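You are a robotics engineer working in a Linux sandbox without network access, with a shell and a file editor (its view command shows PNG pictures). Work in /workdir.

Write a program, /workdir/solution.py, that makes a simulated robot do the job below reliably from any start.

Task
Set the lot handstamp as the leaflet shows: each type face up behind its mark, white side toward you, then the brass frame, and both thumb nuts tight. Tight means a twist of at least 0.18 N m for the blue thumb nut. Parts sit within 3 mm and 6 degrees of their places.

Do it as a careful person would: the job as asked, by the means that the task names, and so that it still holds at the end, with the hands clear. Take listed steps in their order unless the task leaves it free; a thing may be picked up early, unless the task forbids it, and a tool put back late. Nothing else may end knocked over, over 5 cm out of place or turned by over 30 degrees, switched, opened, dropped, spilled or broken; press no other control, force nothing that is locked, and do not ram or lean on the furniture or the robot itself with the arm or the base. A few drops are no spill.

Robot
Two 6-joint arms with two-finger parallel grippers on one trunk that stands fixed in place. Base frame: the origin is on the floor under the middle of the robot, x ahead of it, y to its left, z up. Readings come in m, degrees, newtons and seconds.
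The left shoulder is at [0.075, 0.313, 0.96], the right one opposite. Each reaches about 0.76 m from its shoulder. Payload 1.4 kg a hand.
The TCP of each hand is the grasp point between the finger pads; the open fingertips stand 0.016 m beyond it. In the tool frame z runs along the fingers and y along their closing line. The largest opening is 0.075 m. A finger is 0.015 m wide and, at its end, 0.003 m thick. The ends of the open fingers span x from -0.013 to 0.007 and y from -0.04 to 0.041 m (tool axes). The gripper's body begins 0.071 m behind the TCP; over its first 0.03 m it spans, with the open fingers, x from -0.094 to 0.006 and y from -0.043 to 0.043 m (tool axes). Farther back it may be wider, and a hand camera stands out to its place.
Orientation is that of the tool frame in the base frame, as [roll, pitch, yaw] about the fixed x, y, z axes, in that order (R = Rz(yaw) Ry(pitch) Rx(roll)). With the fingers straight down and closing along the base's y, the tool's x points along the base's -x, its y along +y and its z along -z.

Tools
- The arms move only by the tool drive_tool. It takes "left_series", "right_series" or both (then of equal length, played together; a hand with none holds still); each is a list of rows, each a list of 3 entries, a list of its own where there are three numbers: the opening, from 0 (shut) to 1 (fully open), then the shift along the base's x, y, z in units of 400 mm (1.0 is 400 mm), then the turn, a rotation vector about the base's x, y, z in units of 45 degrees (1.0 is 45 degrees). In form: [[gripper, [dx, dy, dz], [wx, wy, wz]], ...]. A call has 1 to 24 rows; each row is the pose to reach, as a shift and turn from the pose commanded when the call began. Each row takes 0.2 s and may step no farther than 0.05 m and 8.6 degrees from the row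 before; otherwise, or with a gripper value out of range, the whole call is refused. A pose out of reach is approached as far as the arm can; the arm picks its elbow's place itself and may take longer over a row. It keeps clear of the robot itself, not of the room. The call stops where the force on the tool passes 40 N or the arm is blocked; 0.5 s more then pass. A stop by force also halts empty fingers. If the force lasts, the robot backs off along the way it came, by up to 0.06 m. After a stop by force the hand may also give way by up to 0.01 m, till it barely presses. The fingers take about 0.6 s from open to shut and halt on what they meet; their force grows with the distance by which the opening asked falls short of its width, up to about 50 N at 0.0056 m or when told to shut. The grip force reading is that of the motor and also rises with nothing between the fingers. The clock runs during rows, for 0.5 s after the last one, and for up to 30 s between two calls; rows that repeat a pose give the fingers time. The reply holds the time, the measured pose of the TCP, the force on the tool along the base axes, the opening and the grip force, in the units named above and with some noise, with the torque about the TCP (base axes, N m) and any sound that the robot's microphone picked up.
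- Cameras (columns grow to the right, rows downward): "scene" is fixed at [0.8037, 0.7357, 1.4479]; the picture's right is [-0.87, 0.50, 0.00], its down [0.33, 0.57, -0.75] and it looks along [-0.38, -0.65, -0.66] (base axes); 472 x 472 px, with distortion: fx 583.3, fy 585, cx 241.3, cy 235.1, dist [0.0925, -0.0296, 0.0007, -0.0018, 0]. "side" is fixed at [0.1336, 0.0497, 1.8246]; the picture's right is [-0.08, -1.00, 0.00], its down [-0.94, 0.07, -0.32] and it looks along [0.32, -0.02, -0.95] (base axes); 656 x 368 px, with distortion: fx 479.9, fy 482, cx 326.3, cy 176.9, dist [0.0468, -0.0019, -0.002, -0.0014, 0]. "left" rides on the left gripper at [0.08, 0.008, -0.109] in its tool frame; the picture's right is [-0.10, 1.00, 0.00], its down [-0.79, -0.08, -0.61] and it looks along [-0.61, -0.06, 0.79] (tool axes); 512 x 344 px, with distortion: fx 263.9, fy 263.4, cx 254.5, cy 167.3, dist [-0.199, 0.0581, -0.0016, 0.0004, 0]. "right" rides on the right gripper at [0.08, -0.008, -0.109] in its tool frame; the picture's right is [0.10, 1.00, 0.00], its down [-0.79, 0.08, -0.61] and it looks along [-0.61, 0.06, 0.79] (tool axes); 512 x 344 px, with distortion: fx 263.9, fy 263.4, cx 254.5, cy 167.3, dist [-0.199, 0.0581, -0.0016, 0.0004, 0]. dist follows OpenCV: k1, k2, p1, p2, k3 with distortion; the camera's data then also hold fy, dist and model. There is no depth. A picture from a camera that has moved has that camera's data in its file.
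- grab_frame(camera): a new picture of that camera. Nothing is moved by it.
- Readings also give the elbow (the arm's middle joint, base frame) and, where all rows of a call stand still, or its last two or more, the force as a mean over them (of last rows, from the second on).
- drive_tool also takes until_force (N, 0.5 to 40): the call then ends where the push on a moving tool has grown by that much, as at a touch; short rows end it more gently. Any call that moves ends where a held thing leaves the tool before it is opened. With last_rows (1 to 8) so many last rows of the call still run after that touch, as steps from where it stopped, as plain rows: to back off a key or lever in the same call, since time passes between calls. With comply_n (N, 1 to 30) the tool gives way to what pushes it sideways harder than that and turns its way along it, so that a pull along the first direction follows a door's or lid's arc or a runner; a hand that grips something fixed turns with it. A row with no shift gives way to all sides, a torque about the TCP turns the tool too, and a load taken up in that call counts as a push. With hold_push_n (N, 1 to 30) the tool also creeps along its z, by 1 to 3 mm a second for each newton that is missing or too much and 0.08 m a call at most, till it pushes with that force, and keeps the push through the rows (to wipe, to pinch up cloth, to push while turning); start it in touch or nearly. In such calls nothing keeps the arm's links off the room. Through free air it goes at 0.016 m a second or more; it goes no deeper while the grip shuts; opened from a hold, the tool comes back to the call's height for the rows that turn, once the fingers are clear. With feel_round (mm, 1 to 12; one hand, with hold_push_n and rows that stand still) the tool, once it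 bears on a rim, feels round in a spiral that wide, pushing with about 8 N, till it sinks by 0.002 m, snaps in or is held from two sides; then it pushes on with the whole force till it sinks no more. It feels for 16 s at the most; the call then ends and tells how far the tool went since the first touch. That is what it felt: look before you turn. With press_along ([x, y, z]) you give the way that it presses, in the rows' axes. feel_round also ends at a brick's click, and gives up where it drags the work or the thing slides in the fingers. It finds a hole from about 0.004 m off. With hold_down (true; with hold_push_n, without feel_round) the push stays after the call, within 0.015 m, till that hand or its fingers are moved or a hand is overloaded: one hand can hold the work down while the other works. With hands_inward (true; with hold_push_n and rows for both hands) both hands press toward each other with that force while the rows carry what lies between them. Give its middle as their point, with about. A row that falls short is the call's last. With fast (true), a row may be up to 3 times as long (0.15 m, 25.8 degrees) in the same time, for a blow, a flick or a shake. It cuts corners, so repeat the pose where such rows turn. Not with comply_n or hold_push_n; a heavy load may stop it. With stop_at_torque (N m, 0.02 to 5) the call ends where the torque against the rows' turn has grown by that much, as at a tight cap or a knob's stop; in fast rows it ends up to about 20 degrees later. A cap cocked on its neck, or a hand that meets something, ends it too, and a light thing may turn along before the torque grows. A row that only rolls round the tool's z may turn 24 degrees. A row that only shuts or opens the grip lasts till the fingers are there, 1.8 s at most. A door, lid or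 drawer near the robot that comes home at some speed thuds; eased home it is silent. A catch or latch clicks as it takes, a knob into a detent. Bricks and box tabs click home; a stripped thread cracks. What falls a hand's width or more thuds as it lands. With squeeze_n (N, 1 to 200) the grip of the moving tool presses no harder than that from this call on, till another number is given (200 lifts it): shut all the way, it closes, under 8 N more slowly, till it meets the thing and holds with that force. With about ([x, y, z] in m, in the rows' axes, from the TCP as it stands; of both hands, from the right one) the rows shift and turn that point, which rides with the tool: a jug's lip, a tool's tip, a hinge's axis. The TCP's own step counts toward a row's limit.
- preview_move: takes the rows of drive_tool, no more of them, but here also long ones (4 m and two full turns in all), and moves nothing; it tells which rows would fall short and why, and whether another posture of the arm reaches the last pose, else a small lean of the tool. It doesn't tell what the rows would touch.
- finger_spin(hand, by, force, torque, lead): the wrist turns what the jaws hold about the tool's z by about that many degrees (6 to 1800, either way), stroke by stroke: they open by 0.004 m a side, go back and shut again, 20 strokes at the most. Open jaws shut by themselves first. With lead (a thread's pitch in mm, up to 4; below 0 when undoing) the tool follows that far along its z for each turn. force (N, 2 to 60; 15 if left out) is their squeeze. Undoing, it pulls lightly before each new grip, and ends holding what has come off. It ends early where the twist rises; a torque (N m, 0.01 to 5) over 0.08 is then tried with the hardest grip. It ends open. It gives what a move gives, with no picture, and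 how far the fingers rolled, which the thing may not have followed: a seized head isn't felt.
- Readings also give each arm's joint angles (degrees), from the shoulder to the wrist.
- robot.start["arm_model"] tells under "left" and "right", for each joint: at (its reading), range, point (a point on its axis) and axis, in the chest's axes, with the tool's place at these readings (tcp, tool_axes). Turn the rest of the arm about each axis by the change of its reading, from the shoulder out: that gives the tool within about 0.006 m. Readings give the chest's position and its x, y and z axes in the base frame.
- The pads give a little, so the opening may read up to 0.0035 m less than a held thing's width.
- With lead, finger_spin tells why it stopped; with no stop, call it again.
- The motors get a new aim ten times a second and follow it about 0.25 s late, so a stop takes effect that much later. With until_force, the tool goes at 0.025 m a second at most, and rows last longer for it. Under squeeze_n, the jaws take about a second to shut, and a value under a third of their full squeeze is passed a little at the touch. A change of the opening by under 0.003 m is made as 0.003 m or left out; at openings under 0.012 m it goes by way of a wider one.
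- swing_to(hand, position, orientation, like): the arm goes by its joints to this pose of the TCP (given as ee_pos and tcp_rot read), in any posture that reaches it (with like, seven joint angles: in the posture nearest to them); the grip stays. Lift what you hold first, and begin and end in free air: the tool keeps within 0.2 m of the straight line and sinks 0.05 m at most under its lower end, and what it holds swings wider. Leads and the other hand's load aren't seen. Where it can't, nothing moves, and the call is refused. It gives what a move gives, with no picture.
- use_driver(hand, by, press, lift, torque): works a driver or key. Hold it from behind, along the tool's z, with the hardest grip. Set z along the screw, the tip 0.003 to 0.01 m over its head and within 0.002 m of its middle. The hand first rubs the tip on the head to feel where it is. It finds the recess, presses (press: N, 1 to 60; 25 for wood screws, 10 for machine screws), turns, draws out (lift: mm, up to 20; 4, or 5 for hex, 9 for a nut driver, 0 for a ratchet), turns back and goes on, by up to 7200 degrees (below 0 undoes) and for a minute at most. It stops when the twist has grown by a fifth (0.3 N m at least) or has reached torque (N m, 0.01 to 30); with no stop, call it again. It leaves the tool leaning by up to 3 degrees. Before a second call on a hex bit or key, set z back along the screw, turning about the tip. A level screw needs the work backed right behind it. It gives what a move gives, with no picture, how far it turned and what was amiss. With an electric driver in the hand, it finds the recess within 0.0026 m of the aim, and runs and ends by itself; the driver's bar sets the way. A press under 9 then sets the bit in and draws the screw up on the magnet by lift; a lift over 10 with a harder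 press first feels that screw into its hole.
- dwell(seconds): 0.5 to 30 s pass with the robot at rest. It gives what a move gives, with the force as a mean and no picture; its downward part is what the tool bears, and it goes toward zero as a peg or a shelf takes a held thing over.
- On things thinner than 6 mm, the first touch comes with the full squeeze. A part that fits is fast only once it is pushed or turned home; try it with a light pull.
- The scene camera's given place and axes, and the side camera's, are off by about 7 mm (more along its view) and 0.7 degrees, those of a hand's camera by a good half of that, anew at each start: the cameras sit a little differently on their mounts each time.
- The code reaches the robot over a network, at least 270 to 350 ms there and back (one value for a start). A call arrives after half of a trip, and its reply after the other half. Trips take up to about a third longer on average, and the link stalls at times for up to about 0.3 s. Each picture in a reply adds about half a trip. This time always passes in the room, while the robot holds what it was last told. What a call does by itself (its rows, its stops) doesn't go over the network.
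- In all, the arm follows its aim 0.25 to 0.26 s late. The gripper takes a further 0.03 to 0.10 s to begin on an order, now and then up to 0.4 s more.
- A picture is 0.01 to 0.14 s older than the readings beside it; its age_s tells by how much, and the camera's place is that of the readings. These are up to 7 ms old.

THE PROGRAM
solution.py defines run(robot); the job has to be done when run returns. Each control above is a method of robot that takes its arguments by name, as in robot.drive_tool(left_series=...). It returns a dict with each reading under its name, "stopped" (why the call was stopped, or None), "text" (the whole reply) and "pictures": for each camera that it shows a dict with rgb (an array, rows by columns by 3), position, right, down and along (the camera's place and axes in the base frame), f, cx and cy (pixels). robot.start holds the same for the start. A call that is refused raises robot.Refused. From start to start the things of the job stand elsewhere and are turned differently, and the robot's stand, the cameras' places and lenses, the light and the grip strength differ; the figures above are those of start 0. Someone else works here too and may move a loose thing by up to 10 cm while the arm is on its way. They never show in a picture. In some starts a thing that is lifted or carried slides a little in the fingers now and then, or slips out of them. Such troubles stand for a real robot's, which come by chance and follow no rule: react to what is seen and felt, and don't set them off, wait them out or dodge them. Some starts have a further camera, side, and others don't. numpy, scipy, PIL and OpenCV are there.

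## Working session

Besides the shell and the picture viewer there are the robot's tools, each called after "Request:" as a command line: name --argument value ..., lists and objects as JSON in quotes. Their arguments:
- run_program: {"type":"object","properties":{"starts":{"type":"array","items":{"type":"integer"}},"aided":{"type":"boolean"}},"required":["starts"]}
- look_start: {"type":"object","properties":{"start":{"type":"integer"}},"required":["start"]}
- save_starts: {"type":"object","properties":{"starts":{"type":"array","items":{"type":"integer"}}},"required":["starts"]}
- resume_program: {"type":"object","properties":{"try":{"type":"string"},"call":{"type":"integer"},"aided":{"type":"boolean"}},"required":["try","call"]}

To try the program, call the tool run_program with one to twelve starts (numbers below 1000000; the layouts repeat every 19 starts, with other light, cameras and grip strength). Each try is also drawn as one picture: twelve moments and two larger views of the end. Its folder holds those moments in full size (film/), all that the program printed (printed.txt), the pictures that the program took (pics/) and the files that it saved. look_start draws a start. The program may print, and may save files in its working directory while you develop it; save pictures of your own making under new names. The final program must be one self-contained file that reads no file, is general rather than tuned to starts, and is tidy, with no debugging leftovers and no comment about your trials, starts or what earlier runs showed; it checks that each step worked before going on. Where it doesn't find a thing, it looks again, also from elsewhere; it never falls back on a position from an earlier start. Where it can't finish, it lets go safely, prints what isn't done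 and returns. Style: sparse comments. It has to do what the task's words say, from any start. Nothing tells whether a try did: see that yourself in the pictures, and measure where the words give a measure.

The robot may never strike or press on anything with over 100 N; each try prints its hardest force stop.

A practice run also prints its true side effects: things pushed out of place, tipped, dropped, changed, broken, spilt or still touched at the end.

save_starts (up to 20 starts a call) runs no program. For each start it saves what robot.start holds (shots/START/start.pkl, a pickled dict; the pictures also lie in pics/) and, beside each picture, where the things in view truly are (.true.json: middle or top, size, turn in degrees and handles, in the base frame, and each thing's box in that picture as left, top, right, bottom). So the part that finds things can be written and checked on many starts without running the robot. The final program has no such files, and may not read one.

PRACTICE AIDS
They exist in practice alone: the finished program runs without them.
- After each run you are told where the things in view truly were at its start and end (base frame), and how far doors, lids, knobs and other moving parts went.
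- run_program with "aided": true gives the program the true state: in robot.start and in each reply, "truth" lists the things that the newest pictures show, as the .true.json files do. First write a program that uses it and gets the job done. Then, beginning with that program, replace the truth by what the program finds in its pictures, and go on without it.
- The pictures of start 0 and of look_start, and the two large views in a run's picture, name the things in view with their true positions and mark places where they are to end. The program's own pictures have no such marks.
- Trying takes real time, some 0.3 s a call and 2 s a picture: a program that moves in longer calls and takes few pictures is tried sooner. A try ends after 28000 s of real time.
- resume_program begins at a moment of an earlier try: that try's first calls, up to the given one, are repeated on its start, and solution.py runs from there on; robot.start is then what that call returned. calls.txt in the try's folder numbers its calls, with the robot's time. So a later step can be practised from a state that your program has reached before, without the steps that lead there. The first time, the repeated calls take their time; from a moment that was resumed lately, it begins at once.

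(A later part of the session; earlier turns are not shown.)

```bash
cd /workdir; cat src/d_arm.py src/e_plan.py
```

```text
# -------------------------------------------------------------------- arms

JOINTS = [0, 1, 3, 4, 5, 6]
PLAY = np.array([0.45, 1.55, 1.1, 0.9, 0.7, 0.7]) * DEG
BACKLASH = 0.14 * DEG
STIFFNESS = np.array([80, 80, 80, 10, 10, 10]) * 1000.0
TREMBLE = PLAY * (1, 1, -1, 1, 1, 1)
DOWN = np.diag([-1.0, 1.0, -1.0])
FULL_OPENING = 75.0


class Arm:
    """One arm with its camera. Its joint offsets and its place are learnt from what it sees."""

    def __init__(self, robot, side):
        self.robot, self.side = robot, side
        self.mirror = 1 if side == 'left' else -1
        model = robot.start['arm_model'][side]
        chest = np.array(robot.start['chest position'])
        self.zero = np.radians(model['at'])[JOINTS]
        self.limits = np.radians(model['range'])[JOINTS].T
        self.pivots = (np.array(model['point'])[JOINTS] + chest) * 1000
        self.axes = unit(np.array(model['axis'])[JOINTS])
        self.zero_pose = pose((np.array(model['tcp']) + chest) * 1000,
                              Rotation.from_matrix(np.transpose(model['tool_axes'])).as_matrix())
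        self.base = pose()
        self.offsets, self.slack = np.zeros(6), np.zeros(6)
        self.doubt = np.zeros((18, 18))
        self.doubt[:6, :6] = spread(30, (0.4, 0.4, 2))
        self.doubt[6:, 6:] = np.diag(np.r_[np.array([1, 1, 1, 2, 2, 3]) * DEG, np.full(6, BACKLASH)] ** 2)
        self.reading = self.zero
        self.held = self.grip = self.way = self.tint = None
        self.read(robot.start)
        self.aim, self.sag, self.burden = self.reading.copy(), np.zeros(6), 0
        self.asked = self.opening
        self.mount = inv(self.forward(self.reading)[0]) @ camera_pose(robot.start['pictures'][side])

    def forward(self, q):
        """Tool poses in the base frame and their Jacobians."""
        shape = q.shape[:-1]
        R, t, pivots, axes = np.broadcast_to(np.eye(3), shape + (3, 3)), np.zeros(shape + (3,)), [], []
        for i, (pivot, axis) in enumerate(zip(self.pivots, self.axes)):
            pivots.append(R @ pivot + t)
            axes.append(R @ axis)
            K, angle = skew(axis), (q[..., i] - self.zero[i])[..., None, None]
            R = R @ (np.eye(3) + np.sin(angle) * K + (1 - np.cos(angle)) * (K @ K))
            t = pivots[-1] - R @ pivot
        T = np.zeros(shape + (4, 4))
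        T[..., :3, :3], T[..., :3, 3], T[..., 3, 3] = R, t, 1
        T = T @ self.zero_pose
        pivots, axes = np.stack(pivots, -2), np.stack(axes, -2)
        J = np.concatenate([np.cross(axes, T[..., None, :3, 3] - pivots), axes], -1)
        return T, np.swapaxes(J, -1, -2), pivots

    def inverse(self, goals, q):
        """Joint angles for tool poses in the base frame, and how far they miss."""
        q = np.broadcast_to(q, goals.shape[:-2] + (6,)).copy()
        scale = np.array([1, 1, 1, 200, 200, 200])
        for _ in range(30):
            T, J, _ = self.forward(q)
            miss, J = gap(goals, T) * scale, J * scale[:, None]
            if np.abs(miss).max() < 0.01:
                break
            Jt = np.swapaxes(J, -1, -2)
            step = solve(Jt @ J + 20 * np.eye(6), Jt @ miss[..., None])[..., 0]
            q = np.clip(q + step / np.maximum(np.abs(step).max(-1, keepdims=True) / 0.5, 1), *self.limits)
        return q, norm(miss, axis=-1)

    def joints_for(self, goals):
        """True joint angles for tool poses in the work frame, and the room left to the arm's limits in mm."""
        goals = inv(self.base) @ goals
        q = np.tile(np.array([0, 30, 95, 45, 90, 0]) * DEG, goals.shape[:-2] + (1,))
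        out = carried(goals, np.array([[-44.0, 0, -166]]))[..., 0, :] - self.pivots[0]
        heading = np.arctan2(out[..., 1], out[..., 0])
        facing = np.arctan2(-goals[..., 1, 0], -goals[..., 0, 0])
        q[..., 0] = -self.mirror * heading
        q[..., 5] = np.clip(self.mirror * ((facing - heading + np.pi) % (2 * np.pi) - np.pi), -2, 2)
        q, miss = self.inverse(goals, q)
        pivots = self.forward(q)[2]
        links = norm(np.diff(pivots[..., 1:4, :], axis=-2), axis=-1).sum(-1)
        stretch = links - norm(pivots[..., 3, :] - pivots[..., 1, :], axis=-1)
        to_limit = np.minimum(q - self.offsets - self.limits[0], self.limits[1] - q + self.offsets).min(-1)
        return q, np.where(miss < 0.5, np.minimum(stretch, 3 * to_limit / DEG), -miss)

    def tools_at(self, q):
        return self.base @ self.forward(q)[0]

    @property
    def joints(self):
        return self.reading + self.offsets + self.slack

    @property
    def tool(self):
        return self.tools_at(self.joints)

    def read(self, reply):
        self.reply = reply
        T = pose(np.array(reply[self.side + '_ee_pos']) * 1000,
                 Rotation.from_euler('xyz', reply[self.side + '_tcp_rot'], degrees=True).as_matrix())
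        reading = self.inverse(T, np.radians(reply[self.side + '_joint angles'])[JOINTS])[0]
        moved, self.reading = np.abs(reading - self.reading), reading
        self.opening = reply[self.side + '_opening'] * 1000
        kept = np.r_[np.ones(12), np.exp(-moved / (0.5 * DEG))]
        self.slack *= kept[12:]
        self.doubt = self.doubt * np.outer(kept, kept) + np.diag(
            np.r_[np.zeros(6), 3e-6 * moved.mean() + 1e-5 * moved, (1 - kept[12:] ** 2) * BACKLASH ** 2])
        self.carry()
        return reply

    def carry(self):
        if self.held:
            self.held.T = self.tool @ self.grip

    def sensitivity(self):
        """How the camera's pose changes with what is learnt."""
        T, J, _ = self.forward(self.joints)
        tool = self.base @ T
        camera = tool @ self.mount
        J = lever(camera[:3, 3] - tool[:3, 3]) @ np.kron(np.eye(2), self.base[:3, :3]) @ J
        return np.hstack([lever(camera[:3, 3]), J, J])

    def camera_doubt(self):
        H = self.sensitivity()
        return H @ self.doubt @ H.T + spread(0.15, 0.05)

    def learn(self, camera, doubt):
        H, before = self.sensitivity(), self.camera_doubt()
        gain = self.doubt @ H.T @ inv(before)
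        for _ in range(2):
            step = gain @ gap(camera, self.tool @ self.mount)
            self.base = pose(step[:3], turn(step[3:6])) @ self.base
            self.offsets, self.slack = self.offsets + step[6:12], self.slack + step[12:]
        self.doubt = self.doubt - gain @ (before - doubt) @ gain.T

    def picture(self):
        view = View(self.robot.grab_frame(camera=self.side)['pictures'][self.side], self.tool @ self.mount)
        view.hide_hand(self.tool, self.opening)
        return view

    def send(self, aims, openings, may_stop=False, **options):
        """Drives through these joint aims, and tells whether it got to their end."""
        openings = np.broadcast_to(openings, len(aims))
        for first in range(0, len(aims), 24):
            steps = gap(self.forward(aims[first:first + 24])[0], self.forward(self.aim)[0])
            rows = [[float(np.clip(o / FULL_OPENING, 0, 1)), (s[:3] / 400).tolist(), (s[3:] / DEG / 45).tolist()]
                    for s, o in zip(steps, openings[first:])]
            self.read(self.robot.drive_tool(**{self.side + '_series': rows}, **options))
            self.aim, self.asked = aims[first:first + 24][-1], openings[first:first + 24][-1]
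            if self.reply['stopped']:
                self.aim = self.reading + self.bias(self.reading)
                if not may_stop:
                    raise Trouble(self.reply['stopped'])
                return False
            if self.held and not may_stop and self.opening < self.way.width - 6:
                raise Trouble('the %s has slipped out of the fingers' % self.held.name)
        return True

    def follow(self, path, opening=None, touching=False, **options):
        """Follows true joint angles, leading each joint by the lag of its friction."""
        path = path - self.offsets - self.slack
        lead = np.clip(self.aim - self.reading - self.bias(self.reading), -PLAY / 2, PLAY / 2)
        aims, last = [], self.reading
        for q in path:
            share = np.clip(np.abs(q - last) / (0.15 * DEG), 0, 1)
            lead = lead + share * (np.sign(q - last) * PLAY / 2 - lead)
            aims.append(q + lead)
            last = q
        aims = self.in_rows(np.array(aims) + self.bias(path))
        done = self.send(aims, self.asked if opening is None else opening, **options)
        if done and not touching:
            self.sag += 0.6 * np.sign(path[-1] - self.reading) * np.clip(np.abs(path[-1] - self.reading) - 0.3 * DEG, 0, 2 * DEG)
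        return done

    def bias(self, q, force=(0, 0, 0)):
        """How far the aims must lie beyond these joint angles to bear the load and push with a force."""
        force = (np.asarray(force, float) + Z * self.burden) @ self.base[:3, :3]
        return self.sag + (force[..., None, :] @ self.forward(q)[1][..., :3, :])[..., 0, :] / STIFFNESS

    def unload(self):
        """Leaves the weight of the held thing to what it rests on."""
        aim = self.aim - self.bias(self.reading)
        self.burden = 0
        self.send(np.linspace(self.aim, aim + self.sag, 5)[1:], self.asked)

    def tremble(self, tools, forces=(0, 0, 0), strength=1.0, fade=8):
        """Goes through tool poses, one to a row, with a tremor that frees the joints of their friction."""
        forces = np.broadcast_to(forces, (len(tools), 3))
        rows = np.minimum(np.arange(len(tools) + fade + 1), len(tools) - 1)
        q = self.inverse(inv(self.base) @ np.array(tools), self.joints)[0]
        aims = (q - self.offsets - self.slack + self.bias(q, forces))[rows]
        sizes = np.r_[np.full(len(tools), strength), np.linspace(strength, 0.55, fade), 0]
        return self.send(aims + (sizes * (-1) ** np.arange(len(rows)))[:, None] * TREMBLE, self.asked)

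    def poise(self, goal, within=0.6, tries=4):
        """Brings the tool to rest at a pose in free air, as closely as the readings can tell."""
        for _ in range(tries):
            self.tremble([goal] * 2, strength=1.3)
            miss = gap(goal, self.tool)
            self.sag += 0.6 * (self.inverse(inv(self.base) @ goal, self.joints)[0] - self.joints)
            if norm(miss[:3] * (1, 1, 0.5)) < within:
                break
        return miss

    def in_rows(self, aims):
        rows = [self.aim]
        for aim in aims:
            fine = self.forward(np.linspace(rows[-1], aim, 9))[0]
            steps = gap(fine[1:], fine[:-1])
            n = 8 * max(norm(steps[:, :3], axis=1).max() / 45, norm(steps[:, 3:], axis=1).max() / (8 * DEG))
            rows += list(np.linspace(rows[-1], aim, int(n) + 2)[1:])
        return np.array(rows[1:])

    def line(self, start, goal, pace, ease=True):
        """True joint angles along a straight move, about `pace` mm to a row."""
        step = gap(goal, start)
        n = int(max(norm(step[:3]), 250 * norm(step[3:])) / pace) + 1 + ease
        shares = np.arange(1, n + 1) / n
        if ease:
            shares = np.sin(shares * np.pi / 2)
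        return self.inverse(inv(self.base) @ np.array([nudged(start, step * s) for s in shares]), self.joints)[0]

    def paced(self, knots, pace=32):
        """True joint angles along a way through some knots, slow at both ends."""
        fine = np.vstack([np.linspace(a, b, 12, endpoint=False) for a, b in zip(knots, knots[1:])] + [knots[-1:]])
        tools = self.forward(fine)[0]
        steps = gap(tools[1:], tools[:-1])
        way = np.r_[0, np.cumsum(np.maximum(norm(steps[:, :3], axis=1), 250 * norm(steps[:, 3:], axis=1)) + 1e-6)]
        ends = np.minimum([0.3 * pace, 0.15 * pace, 0.7 * pace], way[-1] * np.array([0.25, 0.1, 0.3]))
        middle = way[-1] - ends[0] - ends[2]
        stops = np.r_[ends[0] + np.linspace(0, middle, int(middle / pace) + 2), way[-1] - ends[1], way[-1]]
        return np.transpose([np.interp(stops, way, joint) for joint in fine.T])

    def slide(self, goal, pace=20, **options):
        return self.follow(self.line(self.tool, goal, pace), **options)

    def settle(self, goal, within, tries=3):
        """Repeats small moves till the readings put the tool at the goal."""
        for _ in range(tries):
            self.slide(goal)
            if np.all(np.abs(gap(goal, self.tool)[:3]) < within):
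                break

    def aim_for(self, tool):
        q = self.joints_for(tool)[0]
        return q - self.offsets - self.slack + self.bias(q)

    def set_opening(self, opening, rows=2, **options):
        return self.send(np.tile(self.aim, (rows, 1)), opening, **options)


# ---------------------------------------------------------------- planning

def grip_pose(tip, yaw, tilt, lean=0):
    """The tool with the middle of its fingertips at `tip`, tilted about its closing line."""
    R = turn(Y * -lean * DEG) @ turn(Z * yaw * DEG) @ turn(Y * -tilt * DEG) @ DOWN
    return pose(np.asarray(tip, float) - 16 * R[:, 2], R)


def nut_grip(yaw, tilt):
    return grip_pose(turn(Z * yaw * DEG) @ (4 * np.tan(tilt * DEG) - 3, 0, 3 + 0.06 * abs(tilt)), yaw, tilt)


class Grip:
    """A way to hold a thing: the tool in its frame, also as it is set down, its width and a cost."""

    def __init__(self, tool, width, cost, seats=True, down=None):
        self.tool, self.width, self.cost, self.seats = tool, width, cost, seats
        self.down = tool if down is None else down
        self.opening = width + (10 if width > 30 else 14)


@functools.cache
def grips_for(kind):
    grips = []
    if kind == 'type':
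        for yaw in (0, 90, 180, -90):
            along, width = turn(Z * yaw * DEG) @ X, 16 if yaw % 180 else TYPE_WIDTH
            for tilt, off in itertools.product(range(-50, 51, 10), (-4, -2, 0, 2, 4)):
                tip = along * (off + 6 * np.tan(tilt * DEG)) + Z * (20.5 + 0.04 * abs(tilt))
                grips.append(Grip(grip_pose(tip, yaw, tilt), width, (tilt / 22) ** 2 + (off / 4) ** 2, width == 16))
            # A type that lies is held askew and rights itself the last bit as it is set down.
            for tilt, side in itertools.product(range(45, 136, 5), (-1, 1)):
                tool = grip_pose(side * 0.5 * along + 21 * Z, yaw, side * tilt)
                tipped = pose(2.2 * Z, turn(np.cross(Z, along) * side * 13 * DEG))
                grips.append(Grip(tool, width, 9, False, tipped @ tool))
    elif kind == 'nut':
        for yaw, tilt in itertools.product(range(0, 360, 30), range(-40, 41, 10)):
            grips.append(Grip(nut_grip(yaw, tilt), 26, (tilt / 22) ** 2))
    else:
        # Far away the frame is only reached with the hand leaning across it.
        for yaw, tilt, lean in itertools.product((90, -90), range(-30, 31, 10), (0, 7, 10, 13, 16, 18, 20)):
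            low = 2.5 + 0.05 * abs(tilt)
            tool = grip_pose(Z * (low - 0.22 * lean), yaw, tilt, lean)
            grips.append(Grip(tool, 40, (tilt / 22) ** 2 + lean / 3, lean == 0, grip_pose(Z * low, yaw, tilt)))
    return grips


def clearance(obstacles, tools, opening, load=None):
    """Least distance between the obstacles and the hand, with what it carries, at each tool pose."""
    centres, radii = hand_balls(round(opening))
    if load is not None:
        centres, radii = np.vstack([centres, load]), np.r_[radii, np.zeros(len(load))]
    least = []
    for T in tools:
        near = obstacles.around(T[:3, 3], 60 if load is None else 60 + np.ptp(load, axis=0).max() / 2)
        least.append((near.distance(carried(T, centres)) - radii).min())
    return np.array(least)


def reach_costs(arm, tools):
    """How near the arm's limits each tool pose lies; infinite where it can't be come down to."""
    cost = np.full(tools.shape[:-2], np.inf)
    downward = tools[..., 2, 2] < -0.6
    room = arm.joints_for(np.array([tools[downward], shifted(tools[downward], Z * 45)]))[1].min(0)
    cost[downward] = np.where(room > 6, (np.maximum(24 - room, 0) / 9) ** 2, np.inf)
    return cost


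def room_cost(obstacles, tool, grip, seating=False):
    """How tightly the hand fits at a tool pose; infinite where it doesn't."""
    openings, spare = ([grip.width - 1], 2) if seating else ([grip.width, grip.opening], 2.5)
    free = np.array([clearance(obstacles, [tool], opening)[0] for opening in openings])
    return np.inf if free.min() < 0.2 * spare else 4 * np.mean(np.maximum(1 - free / spare / 1.5, 0) ** 2)
```

```bash
cd /workdir; cat src/f_bench.py
```

```text
# ------------------------------------------------------------------- bench

class Bench:
    """The arms and all that is known of the things before them."""

    def __init__(self, robot):
        self.robot = robot
        self.rng = np.random.default_rng(0)
        self.arms = [Arm(robot, side) for side in ('left', 'right')]
        self.board, self.block = make_board(), make_block()
        self.bodies = [self.board, self.block, make_leaflet()]
        self.active = self.view = None
        self.found, self.last_seen = {}, {}

    def loose(self):
        return [b for b in self.bodies if b.kind != 'fixed' and b.holder is None and not b.seated]

    def obstacles(self, *without):
        return Boxes([b for body in self.bodies if body.holder is None and body not in without
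                      for b in body.solid.placed(body.T)])

    def forget(self, body):
        self.bodies.remove(body)
        self.last_seen[body.name] = body.middle

    # Moving

    def travel(self, arm, goal, opening=None):
        """Goes to a tool pose by the shortest of a few ways that keeps clear of everything."""
        obstacles, start = self.obstacles(), arm.tool
        load = carried(arm.grip, arm.held.outline) if arm.held else None
        width = max(arm.opening, opening or 0)
        if arm.joints_for(goal)[1] < 2 or clearance(obstacles, [goal], width, load)[0] < 0:
            raise Trouble('a pose is out of the %s hand\'s reach' % arm.side)
        best = -np.inf, None
        for level, back in itertools.product((0, 110, 150), (0, 40, 80, 130)):
            ends = [shifted(T, (-0.25 * rise, 0, rise)) for T in (start, goal) for rise in [max(level - T[2, 3], 0)]]
            vias = ends + [shifted(T, (-max(back + min(T[0, 3], 0), 0), 0, 0)) for T in ends]
            q, room = arm.joints_for(np.array([vias[0], vias[2], vias[3], vias[1], goal]))
            path = arm.paced(np.vstack([arm.joints, q[(room > 3) | (np.arange(5) == 4)]]))
            tools = arm.tools_at(path)
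            needed = np.minimum.reduce([np.full(len(path), 14.0)] + [
                clearance(obstacles, [T], width, load)[0] - 1.5 + 0.2 * norm(tools[:, :3, 3] - T[:3, 3], axis=1)
                for T in (start, goal)])
            best = max(best, ((clearance(obstacles, tools, width, load) - needed).min(), path), key=by_first)
            if best[0] >= 0:
                break
        if best[0] < -6:
            raise Trouble('no free way for the %s hand' % arm.side)
        arm.follow(best[1], opening)

    def park(self, arm):
        goal = arm.base @ pose((230, 480 * arm.mirror, 950), DOWN)
        if norm(gap(goal, arm.tool)[:3]) > 40:
            self.travel(arm, goal)

    def use(self, arm):
        if self.active is not arm:
            self.park(self.arms[1 - self.arms.index(arm)])
            self.active = arm

    def view_from(self, target, distance, arms=None, facing=None, whim=0, spare=15, opening=FULL_OPENING):
        """Brings a hand to where a point lies some way beyond its fingertips, in its camera's sight."""
        ways = np.array(list(itertools.product(range(-120, 121, 20), range(-20, 41, 15), (1, 1.35))))
        tools = np.array([grip_pose(target, yaw, tilt) @ pose(-Z * distance * far) for yaw, tilt, far in ways])
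        yaws, tilts, fars = ways.T
        taste = (yaws / 60) ** 2 if facing is None else 12 * np.sin((yaws - facing) * DEG) ** 2
        taste = taste + ((tilts - 12) / 20) ** 2 + 6 * (fars - 1) + whim * self.rng.random(len(ways))
        arms, obstacles = arms or self.arms, self.obstacles()
        costs = np.array([reach_costs(arm, tools) + taste + 1.5 * (arm is not self.active) for arm in arms])
        for k, i in zip(*np.unravel_index(np.argsort(costs, None)[:np.isfinite(costs).sum()], costs.shape)):
            eye = (tools[i] @ arms[k].mount)[:3, 3]
            if (clearance(obstacles, tools[i:i + 1], opening)[0] > spare
                    and obstacles.cast(eye, unit(target - eye)[None])[0][0] > norm(target - eye) - 45):
                self.use(arms[k])
                self.travel(arms[k], tools[i], opening)
                return arms[k]
        raise Trouble('no place to look from')

    # Seeing

    def place_camera(self, view, doubt):
        """Moves a view's camera to where the things at rest fit best; gives the share of edges that do."""
        expected = view.T
        edges = Edges(view, self.bodies, 5, [body for body in self.bodies if body.holder is None])
        if len(edges) < 30:
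            return 0

        def tried(start, reaches=(8, 5, 3, 2)):
            view.T = start
            return align(view, edges, expected, doubt, reaches), view.T

        best = tried(expected)
        if best[0] < 0.7 or np.trace(doubt[:3, :3]) > 200:
            faces = np.array([carried(b.T, FACE * Z[None])[0] for b in self.bodies if b.kind == 'type'])
            view.T = expected
            best = max([best] + [tried(T) for T in camera_guesses(view, 2 * doubt, faces.reshape(-1, 3))], key=by_first)
        for k in range(60):
            if best[0] > 0.7 - 0.004 * k:
                break
            centre, size = (best[1], 0.1) if k % 2 else (expected, 1 + k / 10)
            start = nudged(centre, self.rng.multivariate_normal(np.zeros(6), size * doubt))
            best = max(best, tried(start, (12, 8, 5, 3, 2)), key=by_first)
        view.T = best[1]
        return best[0]

    def look(self, arm):
        """Takes a picture and updates the arm's calibration and the things in view; false if it can't."""
        view = self.view = arm.picture()
        expected, doubt = view.T, arm.camera_doubt()
        self.found = {}
        self.share = self.place_camera(view, doubt)
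        if self.share < 0.4:
            return False
        if arm.held:
            self.follow_held(arm, view)
        self.edges = Edges(view, self.bodies)
        camera_doubt, found = adjust(view, self.edges, expected, doubt, (5, 4, 3, 3, 2, 2))
        arm.learn(view.T, camera_doubt)
        for body, (T, body_doubt, count, share) in found.items():
            self.found[body] = count, share
            if count < 12 or share < 0.45 or body is self.board:
                continue
            if body.holder:
                arm.grip = arm.mount @ inv(view.T) @ T
            else:
                body.T, body.doubt = T, (body_doubt + body.doubt) / 2
                body.sure |= not body.standing_type and count > 25 and share > 0.6
        arm.carry()
        return True

    def follow_held(self, arm, view):
        """Puts the held thing where a view shows it, in case it has slid between the pads."""
        body, pads = arm.held, view.T @ inv(arm.mount) @ pose(10 * Z)
        attitude = pose(-10 * Z) @ arm.grip
        A = lever((pads @ attitude)[:3, 3] - pads[:3, 3]) @ np.kron(np.eye(2), pads[:3, :3])

        def fitted(T, slack):
            body.T, body.doubt = T, A @ spread((0.4 * slack, 0.3, 0.25 * slack), (0.4, 0.7 * slack, 0.4)) @ A.T
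            edges = Edges(view, self.bodies, only=[body])
            if len(edges) < 12:
                return 0, T
            T, _, count, share = adjust(view, edges, view.T, spread(0.001, 0.001), (5, 4, 3, 2, 2))[1][body]
            return share * min(count / 25, 1), T

        kept = fitted(pads @ attitude, 1)
        best = kept[0] + 0.1, pads @ attitude
        if kept[0] < 0.7:
            sizes = np.array([3, 0, 3, 0, 8 * DEG, 0])
            shape = fit_shape(view, paints(view, arm.tint), body, [pads], attitude, sizes, self.rng)[2]
            best = max(best, fitted(pads @ attitude, 6), fitted(shape, 4), key=by_first)
        fitted(best[1] if best[0] > 0.5 else pads @ attitude, 1)
        arm.grip = arm.mount @ inv(view.T) @ body.T

    def in_sight(self, points, body=None, farthest=330):
        """The share of some points that the last picture shows."""
        sight = points - self.view.place
        reach = self.obstacles(body).cast(self.view.place, unit(sight))[0]
        return np.mean(self.view.shows(points) & (norm(sight, axis=1) < np.minimum(reach + 4, farthest)))

    def is_borne(self, points):
        """Whether a thing with this outline would rest on the board or beside it."""
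        frames = [b for b in self.bodies if b.seated and b.kind == 'frame']
        ground = Boxes([b for body in [self.board, self.block] + frames for b in body.solid.placed(body.T)])
        tops = ground.tops(points - 5 * unit((points - points.mean(0)) * (1, 1, 0)))
        behind_leaflet = points[:, 0].mean() > 66 and points[:, 1].mean() > -80
        return abs(tops.max() - points[:, 2].min()) < 4 and points[:, 0].mean() < 250 and not behind_leaflet

    def covered_by(self, bodies):
        """The pixels of the last picture that some bodies or the hand cover."""
        mask = self.view.hidden.copy()
        for body in bodies:
            points = carried(body.T, body.outline)
            if self.view.shows(points, 0).any():
                cv2.fillConvexPoly(mask, cv2.convexHull(np.round(self.view.project(points)).astype(np.int32)), 1)
        return cv2.dilate(mask, np.ones((7, 7), np.uint8)) > 0

    def take_stock(self, arm, fallen_types=False):
        """Looks, forgets the parts that have left their places and adds those that are new."""
        if not self.look(arm):
            return
        paint, before = paints(self.view, arm.tint), list(self.bodies)
        for body in self.loose():
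            if body.standing_type:
                continue
            support, covered = likeness(self.view, paint, body, body.T[None])
            count, share = self.found.get(body, (0, 1))
            shown = self.in_sight(carried(body.T, body.outline), body)
            if shown > 0.3 and (support[0] < 0.1 * covered[0] or count > 25 and share < 0.35):
                self.forget(body)
        self.read_types(paint)
        self.spot_parts(paint, 'nut', make_nut)
        self.spot_parts(paint, 'brass', make_frame)
        if fallen_types:
            self.spot_parts(paint, 'type', functools.partial(make_type, '?'))
        if any(body not in before for body in self.bodies):
            self.look(arm)

    def read_types(self, paint):
        view, red, top = self.view, paint[MATERIALS.index('red')] > 0.7, CORNERS * (7, 6, 0) + FACE * Z
        standing = [b for b in self.loose() if b.standing_type]
        missing = [b for b in standing if self.in_sight(carried(b.T, top), b, 300) == 1]
        for pixel in patches(red & ~self.covered_by(b for b in self.bodies if b.seated or b.holder), 10):
            places = [view.on_level([pixel], level + FACE)[0] for level in LEVELS]
            faces = [Face(view, p) for p in places if norm(p - view.place) < 320
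                     and self.is_borne(p + top - 2 * FACE * Z) and view.shows(p + top - FACE * Z).all()]
            face = max(faces, key=lambda f: f.fit - abs(f.T[2, 3]) / 1000, default=None)
            if face is None or face.fit < 0.7:
                continue
            new = make_type(face.name[-1], face.T)
            if likeness(view, paint, new, new.T[None])[0][0] < 0:
                continue
            close = norm(face.T[:3, 3] + FACE * Z - view.place) < 260
            body = min(standing, key=lambda b: norm((b.T - face.T)[:2, 3]), default=None)
            away = norm((body.T - face.T)[:2, 3]) if body else np.inf
            if away < 11:
                missing = [b for b in missing if b is not body]
                lead = face.lead(body.name, body.T)
                if away < 3 and lead > -0.04 * body.sure or body.sure and not close:
                    body.sure |= close and lead > 0.04
                    continue
                standing.remove(body)
                self.forget(body)
            new.sure, new.visits = close and face.lead(face.name, face.T) > 0.04, body.visits if away < 11 else 0
            self.bodies.append(new)
        for body in missing:
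            self.forget(body)

    def spot_parts(self, paint, material, make):
        """Adds parts that lie flat, from patches of their colour that nothing known accounts for."""
        view, sample = self.view, make(pose())
        known = [b for b in self.bodies if b.kind == sample.kind or b.kind != 'fixed' and material == 'type']
        mask = (paint[MATERIALS.index(material)] > 0.3) & ~self.covered_by(known)
        size = np.ptp(sample.outline, axis=0).max()
        for pixel in patches(cv2.erode(mask.astype(np.uint8), np.ones((3, 3))), 60)[:5]:
            fits = []
            for level, attitude in itertools.product(LEVELS, sample.attitudes()):
                place = view.on_level([pixel], level + 7)[0] - 7 * Z
                seeds = [yawed(place, yaw) for yaw in range(0, 360, 15)]
                seeds = [T for T in seeds if self.is_borne(carried(T @ attitude, sample.outline))]
                if seeds and norm(place - view.place) < 380:
                    sizes = np.array([3, size / 12, 0, 0, 0, 8 * DEG])
                    fits.append(fit_shape(view, paint, sample, seeds, attitude, sizes, self.rng))
            for _, purity, T in sorted(fits, key=by_first, reverse=True):
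                points = carried(T, sample.outline)
                if purity > 0.45 and self.is_borne(points) and self.in_sight(points, farthest=400) > 0.5:
                    if self.obstacles(self.board, self.block).distance(points).min() > -3:
                        self.bodies.append(make(T))
                    break

    def find(self, name, near=np.zeros(3)):
        """The loose part of a name, or else a fallen type that may be it; looks for it as far as needed."""
        grid = np.array(list(itertools.product((-120, -10), range(-290, 291, 145), [15])) + [(120, -160, 15), (120, -290, 15)])
        last = self.last_seen.get(name)
        places = sorted(grid, key=lambda p: norm(p - (near if last is None else last)))
        places = ([] if last is None else [np.r_[last[:2], 15]]) + places + places
        kin = name.split()[0]
        while True:
            parts = [b for b in self.loose() if b.name.startswith(kin)]
            parts.sort(key=lambda b: (b.name != name, norm(b.middle - near)))
            for body in parts:
                if body.sure and body.name in (name, UNREAD):
                    return body
            doubtful = [b for b in parts if not b.sure and b.visits < 3]
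            try:
                if doubtful:
                    body = doubtful[0]
                    body.visits += 1
                    arm = self.view_from(body.middle, 110 if body.kind == 'frame' else 55, whim=4 * (body.visits - 1),
                                         facing=yaw_of(body.T) if body.standing_type else None)
                elif places:
                    arm = self.view_from(places.pop(0), 90, whim=4 * (len(places) < len(grid)))
                else:
                    break
                self.take_stock(arm, kin == 'type' and not (doubtful and doubtful[0].standing_type))
            except Trouble:
                continue
        raise Trouble('the %s was not found' % name)

    # Getting to know the place

    def find_work(self):
        """Places the work frame roughly, from the red type faces in their racks."""
        pictures = self.robot.start['pictures']
        for attempt in range(4):
            finds = {name: find_board(View(p, camera_pose(p))) for name, p in pictures.items()}
            good = [T for name, (filled, T) in finds.items()
                    if filled >= 7 and (attempt or name not in ('left', 'right'))]
            if good:
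                origin = nudged(good[0], np.mean([gap(T, good[0]) for T in good], 0))
                for arm in self.arms:
                    arm.base = inv(origin)
                return
            for arm in self.arms[:attempt]:
                arm.slide(grip_pose((300, (300 - 40 * attempt) * arm.mirror, 1020), -20 * arm.mirror, 0))
            pictures = {name: self.robot.grab_frame(camera=name)['pictures'][name] for name in pictures}
        raise Trouble('the stamp board was not found')

    def calibrate(self, arm, target):
        """Fits a hand's camera to its fingers, and the arm to the board."""
        mount = arm.mount
        for whim in (0, 3, 6, 9):
            self.view_from(target, 150, [arm], whim=whim, spare=40, opening=30)
            shots = [(arm.picture(), arm.opening)]
            arm.set_opening(FULL_OPENING)
            score, arm.mount = fit_mount(shots + [(arm.picture(), arm.opening)], mount, arm.mirror, self.rng)
            if score > 0.45 - 0.04 * whim and self.look(arm):
                arm.tint = board_tint(self.view, self.bodies)
                return
        raise Trouble('the %s camera does not make out the board' % arm.side)

    def survey(self):
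        self.find_work()
        self.bodies += [make_type('?', pose((*place, 0))) for place in RACK_PLACES]
        for arm in self.arms:
            rack = np.r_[RACK_PLACES[RACK_PLACES[:, 1] * arm.mirror > 0].mean(0), FACE]
            self.calibrate(arm, rack - 30 * arm.mirror * Y)
            self.take_stock(self.view_from(rack, 70, [arm]))
        self.find(FRAME, np.array([120, -200, 15]))
        for whim in (0, 3, 6):
            arm = self.view_from(BLOCK_TOP * Z, 60, whim=whim)
            if self.look(arm) and self.look(arm) and self.found.get(self.block, (0, 0))[1] > 0.7:
                self.block.print_edges = learn_marks(self.view, self.block)
                return
        raise Trouble('the block was not made out')
```

```bash
cd /workdir; cat src/g_job.py
```

```text
# ---------------------------------------------------------------- handling

RELAY_COST, DETOUR_COST = 6, 40
SQUEEZES = {'type': 20, 'nut': 25, 'frame': 200}
WEIGHTS = {'type': 0, 'nut': 0, 'frame': 4.4}


class Handler(Bench):
    """Takes parts, passes them on and sets them down."""

    def options(self, body, T, seating, most=10):
        """The cheapest ways to take a thing from a pose or to seat it there: (cost, arm, grip)."""
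        grips = [g for g in grips_for(body.kind) if g.seats or not seating]
        obstacles, options = self.obstacles(body), []
        tools = T @ np.array([g.tool for g in grips])
        for arm in self.arms:
            costs, ways = reach_costs(arm, tools) + [g.cost for g in grips], []
            for k in np.argsort(costs):
                if np.isinf(costs[k]) or len(ways) >= most and costs[k] > sorted(w[0] for w in ways)[most - 1]:
                    break
                ways.append((costs[k] + room_cost(obstacles, tools[k], grips[k], seating), arm, grips[k]))
            options += sorted((w for w in ways if np.isfinite(w[0])), key=by_first)[:most]
        return sorted(options, key=by_first)

    def spots(self, body):
        """Free places where a thing can be set down, to be taken anew."""
        if body.kind == 'frame':
            spots = [yawed((x, y, TABLE), a) for x in (-125, -110) for y in range(-200, 201, 40) for a in (-10, 0, 10)]
        else:
            spots = [yawed((x, y, z), a) for x, z in ((-112, TABLE), (-56, 0)) for y in range(-120, 121, 40)
                     for a in range(0, 360 if body.kind == 'type' else 30, 30)]
        obstacles, outline = self.obstacles(body), body.outline[body.outline[:, 2] < 2] + 12 * Z
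        return np.array([T for T in spots if obstacles.distance(carried(T, outline)).min() > 9])

    def relay(self, body, takes, seats, best=(np.inf, None, None, None)):
        """The best way by a spot, if it beats `best`. Where one spot won't do, it leads toward the middle."""
        obstacles, spots = self.obstacles(body), self.spots(body)
        there = np.array([cost + reach_costs(arm, spots @ grip.down) for cost, arm, grip in takes])
        back = np.array([cost + reach_costs(arm, spots @ grip.tool) for cost, arm, grip in seats]
                        + [DETOUR_COST + np.abs(yaw_of(spots)) / 15 + np.abs(spots[:, 1, 3]) / 20])
        totals = RELAY_COST + there[:, None] + back + np.abs(spots[:, 1, 3]) / 200 + (spots[:, 2, 3] < 0) / 2

        @functools.cache
        def room(grip, spot, down):
            return room_cost(obstacles, spots[spot] @ (grip.down if down else grip.tool), grip)

        for i, k, spot in zip(*np.unravel_index(np.argsort(totals, None), totals.shape)):
            if not totals[i, k, spot] < best[0] - 1:
                break
            cost = totals[i, k, spot] + room(takes[i][2], spot, True)
            if cost < best[0] and k < len(seats):
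                cost += room(seats[k][2], spot, False)
            best = min(best, (cost, *takes[i][1:], spots[spot]), key=by_first)
        return best

    def plan(self, body, goal):
        """The cost and the first move of the best way to a goal: arm, grip, and a spot if it goes by one."""
        obstacles = self.obstacles(body)
        takes, seats = self.options(body, body.T, False), self.options(body, goal, True, 40)
        best = np.inf, None, None, None
        for cost, arm, grip in seats:
            if cost < min(best[0], 12):
                tool = body.T @ grip.tool
                cost += reach_costs(arm, tool[None])[0] + room_cost(obstacles, tool, grip)
                best = min(best, (cost, arm, grip, None), key=by_first)
        if not seats or not takes or best[0] < RELAY_COST + seats[0][0]:
            return best
        return self.relay(body, takes, seats[:10], best)

    def pick(self, arm, body, grip):
        self.use(arm)
        self.travel(arm, shifted(body.T @ grip.tool, Z * 45), grip.opening)
        share = 0
        for height, within in ((21, 2), (0, 1.2)):
            self.take_stock(arm)
            share = max(share, self.found.get(body, (0, 0))[1])
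            if body not in self.bodies or height == 0 and share < 0.45:
                body.sure = False
                raise Trouble('the %s is not where it was' % body.name)
            if np.isinf(room_cost(self.obstacles(body), body.T @ grip.tool, grip)):
                raise Trouble('no room for the fingers at the ' + body.name)
            arm.settle(shifted(body.T @ grip.tool, Z * height), within)
        step = gap(inv(arm.tool) @ body.T, inv(grip.tool)) * (1, 0, 1, 0, 1, 0)
        arm.set_opening(0, may_stop=True, squeeze_n=SQUEEZES[body.kind])
        if not -4.5 < arm.opening - grip.width < 2.5:
            arm.set_opening(grip.opening)
            self.forget(body)
            raise Trouble('missed the ' + body.name)
        arm.held, body.holder, arm.way, arm.grip = body, arm, grip, nudged(inv(grip.tool), step)
        self.look(arm)
        arm.burden = WEIGHTS[body.kind]
        arm.slide(shifted(arm.tool, Z * 45))
        self.look(arm)

    def put(self, arm, spot):
        body = arm.held

        def resting():
            tool = spot @ arm.way.down @ inv(arm.grip @ arm.way.tool)
            lowest = np.vstack([carried(arm.grip, body.outline), finger_points(arm.opening, [17], 5)])
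            return shifted(tool, Z * (spot[2, 3] - carried(tool, lowest)[:, 2].min()))

        self.travel(arm, shifted(resting(), Z * 35))
        self.take_stock(arm)
        arm.slide(shifted(resting(), Z * 5))
        arm.slide(shifted(resting(), -Z), 3, touching=True)
        self.release(arm, 14)
        body.T = nudged(spot, gap(body.T, spot) * (1, 1, 0, 0, 0, 1))
        body.doubt = spread((2, 2, 0.3), (0.5, 0.5, 3))
        body.sure, body.visits = body.name != UNREAD, 0
        arm.slide(shifted(arm.tool, Z * 45))
        self.take_stock(arm)

    @staticmethod
    def release(arm, extra):
        if arm.burden:
            arm.unload()
        arm.held.holder = None
        arm.held = None
        arm.set_opening(arm.opening + extra)

    def fetch(self, name, goal):
        """Gets a part into a hand that can seat it at its goal."""
        for _ in range(5):
            body = self.find(name, goal[:3, 3])
            _, arm, grip, spot = self.plan(body, goal)
            if arm is None:
                body.sure = False
                break
            self.pick(arm, body, grip)
            if spot is None:
                return arm
            self.put(arm, spot)
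        raise Trouble('no way to take the ' + name)

    def set_aside(self, arm):
        spot = self.relay(arm.held, [(0, arm, arm.way)], [])[3]
        if spot is None:
            raise Trouble('nowhere to put the ' + arm.held.name)
        self.put(arm, spot)

    def clear_hand(self):
        """Brings the working hand up and empty."""
        arm = self.active
        if arm.held:
            arm.set_opening(0, 3, may_stop=True)
            if arm.opening < arm.way.width - 6:
                self.forget(arm.held)
                arm.held, arm.burden = None, 0
        if not arm.held and arm.asked == 0:
            arm.set_opening(arm.opening + 12)
        if arm.tool[2, 3] < 90:
            arm.slide(shifted(arm.tool, Z * 40))
        if arm.held:
            self.look(arm)
            self.set_aside(arm)

    def persist(self, step, *arguments, tries=8):
        """Repeats a step till it works."""
        for attempt in range(tries):
            try:
                if attempt:
                    self.clear_hand()
                return step(*arguments)
            except (Trouble, self.robot.Refused) as trouble:
                print('Trouble:', trouble)
                if attempt == tries - 1:
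                    raise

    def work(self, arm, poses, pace):
        """Takes the held thing through some poses that may lie beyond what it touches."""
        tools = [arm.tool] + [T @ inv(arm.grip) for T in poses]
        paces = np.broadcast_to(pace, len(poses))
        arm.follow(np.vstack([arm.line(a, b, p, False) for a, b, p in zip(tools, tools[1:], paces)]), touching=True)

    def ease_down(self, arm, goal, ledges):
        """Works the held thing down to its goal on the block, past the ledges that it may land on."""
        def at(x, y, z):
            return self.block.T @ goal @ pose((x, y, z)) @ inv(arm.grip)

        def off():
            return (inv(self.block.T @ goal) @ arm.held.T)[:3, 3]

        def passes(top, below):
            arm.tremble([at(0, 0, z) for z in np.linspace(off()[2], top - 2, int(abs(off()[2] - top)) + 2)],
                        strength=0.8, fade=4)
            centre, rows = np.zeros(2), np.arange(18)
            for radius in (0, 1.3, 2.2, 3, 1.7):
                if off()[2] < below:
                    break
                angles = rows * 0.5 + self.rng.uniform(0, 2 * np.pi)
                ring = radius * np.interp(rows, (0, 3, 15, 17), (0, 1, 1, 0)) * [np.cos(angles), np.sin(angles)]
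                push = np.minimum(rows / 3, 1) * (2 + 0.3 * arm.burden)
                arm.tremble([at(*xy, top - 2) for xy in centre + ring.T], -push[:, None] * Z, 0.8, 5)
                centre = np.clip(centre - 0.6 * off()[:2], -3, 3)
            return off()[2] < below

        hover = ledges[0][0] + 7
        self.travel(arm, at(0, 0, hover + 16))
        self.look(arm)
        for _ in range(6):
            for _ in range(2):
                arm.poise(at(0, 0, hover), tries=2)
                self.look(arm)
            if all(passes(*ledge) for ledge in ledges):
                self.look(arm)
                if off()[2] < ledges[-1][1] + 1:
                    return
            arm.tremble([at(0, 0, z) for z in np.linspace(off()[2], hover + 2, 12)], strength=0.7, fade=4)
        raise Trouble('the %s would not go on' % arm.held.name)


# --------------------------------------------------------------------- job

NUT_OPENING, THREAD, TIGHT = 42, 1.0, 0.45
NUT_SEAT = BLOCK_TOP + FRAME_THICK


class Job(Handler):
    def __init__(self, robot):
        super().__init__(robot)
        self.side, self.line, self.frame, self.nuts, self.tight = 1, [], None, {}, set()

    def slot_place(self, count, side):
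        """The pose of a type in a row that is packed from the slot's end toward -side."""
        return self.block.T @ pose((0, side * ((count + 0.5) * TYPE_WIDTH - SLOT_END), SLOT_FLOOR))

    def choose_side(self):
        """Chooses the end of the slot to begin at."""
        types, costs = {glyph: self.find('type ' + glyph) for glyph in LINE}, {}
        for side in (1, -1):
            poses, costs[side] = {body: body.T for body in types.values()}, 0
            for count, glyph in enumerate(LINE[::side]):
                costs[side] += min(self.plan(types[glyph], self.slot_place(count, side))[0], 100)
                types[glyph].T = self.slot_place(count, side)
            for body, T in poses.items():
                body.T = T
        self.side = min(costs, key=costs.get)

    def set_type(self):
        """Sets the next type down along its neighbour."""
        count, side = len(self.line), self.side

        def at(x, y, z, tip=4):
            return self.slot_place(count, side) @ pose((x, side * y, z), turn(Y * tip * DEG))

        def off():
            return (inv(at(0, 0, 0, 0)) @ body.T)[:3, 3] * (1, side, 1)

        arm = self.fetch('type ' + LINE[::side][count], at(0, 0, 0, 0))
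        body, last = arm.held, count == len(LINE) - 1
        self.travel(arm, at(-2, 5, 44) @ inv(arm.grip))
        self.look(arm)
        for more in range(5):
            arm.settle(at(-2, 4, 17) @ inv(arm.grip), 1.5, 2)
            self.look(arm)
            along, press = -0.5 - more, -2 - more
            self.work(arm, [at(-2.5, along, 14), at(-2.5, along, 6), at(6 + more, along, 5), at(2, -1, press)], (3, 3, 2, 3))
            if off()[2] < 6.5:
                self.work(arm, [at(1, -1, press, 0), at(0, -5, press - 1, 0)], (4, 2))
                self.look(arm)
                if abs(off()[2]) < 2.5 and abs(off()[1]) < 2.5:
                    break
        else:
            raise Trouble('the %s would not go into the slot' % body.name)
        if last:
            self.work(arm, [at(0, 8, -2, 0)], 2)
        self.release(arm, 9)
        body.T = at(0, np.clip(off()[1], 0, 3 if last else 1), 0, 0)
        body.doubt, body.seated = spread((0.2, 0.7, 0.1), 0.4), True
        arm.slide(shifted(arm.tool, Z * 40))
        if not (self.look(arm) and self.offset(body) is not None) and self.offsets([body])[0] is None:
            self.forget(body)
            raise Trouble('the %s does not sit right' % body.name)
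        self.line.append(body)

    def offset(self, body, lead=-0.03):
        """How far along the slot the last picture shows a type from its mark; None unless it sits right."""
        mark = self.block.T @ pose((0, (LINE.index(body.name[-1]) - 3.5) * PITCH, SLOT_FLOOR))
        face = Face(self.view, body.T[:3, 3] + FACE * Z)
        _, fit, T = face.best(face.like(body.name, mark, 20))
        off = gap(inv(mark) @ T, pose())
        if fit > 0.7 and face.lead(body.name, mark) > lead and abs(off[0]) < 1.8 and abs(off[1]) < 4.5:
            body.T = mark @ pose(off[1] * Y)
            return off[1]

    def offsets(self, types):
        """The offsets of some seated types, from as many views from the front as it takes."""
        offsets = [None] * len(types)
        for whim in (0, 4, 8):
            unread = [body for body, offset in zip(types, offsets) if offset is None]
            if unread and self.look(self.view_from(np.mean([b.middle for b in unread], 0) + 12 * Z, 50, facing=0, whim=whim)):
                offsets = [self.offset(body, 0.02) if offset is None else offset for body, offset in zip(types, offsets)]
        return offsets

    def take_back(self):
        """Takes the last type out of the line again."""
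        body = self.line.pop()
        body.seated, body.sure = False, True
        takes = self.options(body, body.T, True)
        if not takes:
            raise Trouble('no way to take the ' + body.name)
        self.pick(takes[0][1], body, takes[0][2])
        self.set_aside(self.active)
        body.sure = False

    def set_line(self):
        self.persist(self.choose_side)
        for _ in range(3):
            while len(self.line) < len(LINE):
                self.persist(self.set_type)
            offsets = self.persist(self.offsets, self.line)
            if None not in offsets:
                return
            while len(self.line) > offsets.index(None):
                self.take_back()
        raise Trouble('the line does not read right')

    def set_frame(self):
        goal = pose(Z * BLOCK_TOP)
        arm = self.fetch(FRAME, self.block.T @ goal)
        frame = arm.held
        self.ease_down(arm, goal, [(24.5, 21), (18, 14.5), (0, 2.5)])
        self.release(arm, 10)
        frame.T, frame.doubt, frame.seated = self.block.T @ goal, spread((0.7, 0.7, 1), (0.5, 0.5, 0.4)), True
        self.block.doubt = spread((1, 1, 0.05), (0.02, 0.02, 0.4))
        for body in self.line:
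            body.doubt = spread((0.7, 1.5, 0.1), 0.4)
        arm.slide(shifted(arm.tool, Z * 45))
        for whim in (0, 4, 8):
            if self.look(arm) and self.found.get(frame, (0, 0))[1] > 0.55:
                if np.abs(carried(inv(self.block.T @ goal) @ frame.T, frame.outline) - frame.outline).max() < 2.5:
                    self.frame = frame
                    return
            arm = self.view_from(frame.middle, 80, whim=whim)
        self.forget(frame)
        raise Trouble('the frame does not lie flat on the block')

    def spread_line(self):
        """Shares the slot's play out, so that no type is left far from its mark."""
        for _ in range(4):
            offsets = self.offsets(self.line)
            if None in offsets:
                raise Trouble('the line does not read right')
            worst = max(offsets, key=abs)
            if abs(worst) < 2:
                return
            body = sorted(self.line, key=lambda b: worst * b.T[1, 3])[2]
            obstacles, grips = self.obstacles(*self.line), [g for g in grips_for('type') if g.seats]
            tools = shifted(body.T, 2 * Z) @ np.array([g.tool for g in grips])
            cost, arm, tool = min(((cost + grip.cost + room_cost(obstacles, tool, grip), arm, tool) for arm in self.arms
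                                   for cost, grip, tool in zip(reach_costs(arm, tools), grips, tools)), key=by_first)
            if np.isinf(cost):
                raise Trouble('no way to shift the types')
            self.use(arm)
            self.travel(arm, shifted(tool, Z * 30), 30)
            self.look(arm)
            arm.settle(tool, 1.2)
            arm.set_opening(0, squeeze_n=10)
            arm.slide(shifted(arm.tool, -8 * np.sign(worst) * Y), 2, touching=True, may_stop=True)
            arm.set_opening(26)
            arm.slide(shifted(arm.tool, Z * 35))
        raise Trouble('a type stays too far from its mark')

    def start_nut(self, stud):
        goal = pose((0, stud, STUD_TOP))
        arm = self.fetch(NUT, shifted(self.block.T @ goal, -4 * Z))
        nut = arm.held
        self.ease_down(arm, goal, [(0, -2.6)])
        self.release(arm, 16)
        nut.T, nut.doubt, nut.seated = shifted(self.block.T @ goal, Z * -3.8), spread((0.7, 0.7, 1), 0.3), True
        self.nuts[stud] = nut
        arm.slide(shifted(arm.tool, Z * 30))

    def strokes_for(self, centre):
        """The arm, tilt and yaws of the longest stroke that can be made round a stud."""
        obstacles, yaws, best = self.obstacles(*self.nuts.values()), np.arange(-180, 181, 10), (0, None)
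        for arm, tilt in itertools.product(self.arms, (0, 10, 20, 30, 40, -10, -20, -30)):
            tools = pose(centre) @ np.array([nut_grip(yaw, tilt) for yaw in yaws])
            good = reach_costs(arm, tools) < 2.5
            good[good] = clearance(obstacles, tools[good], NUT_OPENING) > 2
            for run in (list(run) for ok, run in itertools.groupby(yaws, dict(zip(yaws, good)).get) if ok):
                run = run[max(len(run) - 18, 0) // 2:][:18]
                merit = run[-1] - run[0] - abs(tilt) / 2 + 15 * (arm is self.active)
                if len(run) > 2:
                    best = max(best, (merit, arm, tilt, run[-1], run[0]), key=by_first)
        if best[1] is None:
            raise Trouble('no room to turn a nut')
        return best[1:]

    def fit_nut(self, stud):
        """Starts a nut on a stud, runs it down with light strokes and tightens it."""
        def seat():
            return carried(self.block.T, np.array([[0, stud, NUT_SEAT]]))[0]

        def at(yaw):
            return pose(np.r_[seat()[:2], nut.T[2, 3]]) @ nut_grip(yaw, tilt)

        def sweep(begin, end):
            return arm.joints_for(np.array([at(yaw) for yaw in np.linspace(begin, end, abs(end - begin) // 7 + 2)]))[0]

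        def twist():
            return arm.reply[arm.side + '_wrist_torque'][2]

        def give_up(why):
            self.forget(self.nuts.pop(stud))
            raise Trouble('the nut ' + why)

        def gauge():
            for _ in range(3):
                nut.doubt = spread((0.5, 0.5, 1), 0.2)
                if self.look(arm) and self.found.get(nut, (0, 0))[1] > 0.45:
                    return nut.T[2, 3] - seat()[2]
            give_up('is not on its stud')

        def tightens():
            arm.set_opening(0, 1, may_stop=True, squeeze_n=200)
            for yaw in np.arange(first - 3, max(last, first - 36) - 1, -3):
                arm.send(np.tile(arm.aim_for(at(yaw)), (2, 1)), 0, may_stop=True)
                felt = twist() - np.median(idle)
                if felt > TIGHT or arm.opening < 22 or norm(gap(arm.tool, at(yaw))[:2]) > 5:
                    break
            arm.set_opening(NUT_OPENING, 1)
            arm.follow(sweep(int(yaw), first))
            return felt > TIGHT

        if stud not in self.nuts:
            self.start_nut(stud)
        nut = self.nuts[stud]
        arm, tilt, first, last = self.strokes_for(seat())
        self.use(arm)
        self.travel(arm, shifted(at(first), Z * 30), NUT_OPENING)
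        gauge()
        arm.settle(at(first), 1.2)
        idle, heights, turned = [], [gauge()], 0
        for _ in range(int(12 * 360 / (first - last))):
            arm.set_opening(0, 1, may_stop=True, squeeze_n=10)
            slipped = not arm.follow(sweep(first, last), touching=True, may_stop=True)
            idle.append(twist())
            snug = slipped or len(idle) > 3 and idle[-1] > np.median(idle) + 0.1
            arm.set_opening(NUT_OPENING, 1)
            turned += first - last
            nut.T = shifted(nut.T, -Z * np.clip(nut.T[2, 3] - seat()[2], 0, (first - last) / 360 * THREAD))
            arm.follow(sweep(last, first))
            if snug or turned > 330:
                heights.append(gauge())
                stalled = turned > 330 and heights[-1] > heights[-2] - 0.4
                if heights[-1] < 2 and (snug or stalled) and (tightens() or tightens()):
                    self.tight.add(stud)
                    arm.slide(shifted(arm.tool, Z * 35))
                    return
                if len(heights) > 3 and heights[-1] > max(heights[-4] - 0.8, 4):
                    give_up('does not take the thread')
                turned = 0
        raise Trouble('the nut does not get tight')

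    def do(self):
        self.persist(self.survey, tries=1)
        self.set_line()
        self.persist(self.set_frame)
        self.persist(self.spread_line, tries=3)
        for stud in (STUD_Y, -STUD_Y):
            self.persist(self.fit_nut, stud)

    def leave(self):
        if self.active:
            self.persist(self.clear_hand, tries=3)
            self.persist(self.park, self.active, tries=3)

    def undone(self):
        missing = ['type ' + glyph for glyph in LINE[::self.side][len(self.line):]]
        return missing + [FRAME] * (self.frame is None) + ['%d tight nuts' % (2 - len(self.tight))] * (len(self.tight) < 2)


def run(robot):
    job = Job(robot)
    for stage in (job.do, job.leave):
        try:
            stage()
        except (Trouble, robot.Refused) as trouble:
            print('Stopped:', trouble)
    print('Not done: ' + ', '.join(job.undone()) if job.undone() else 'The handstamp is set.')
```

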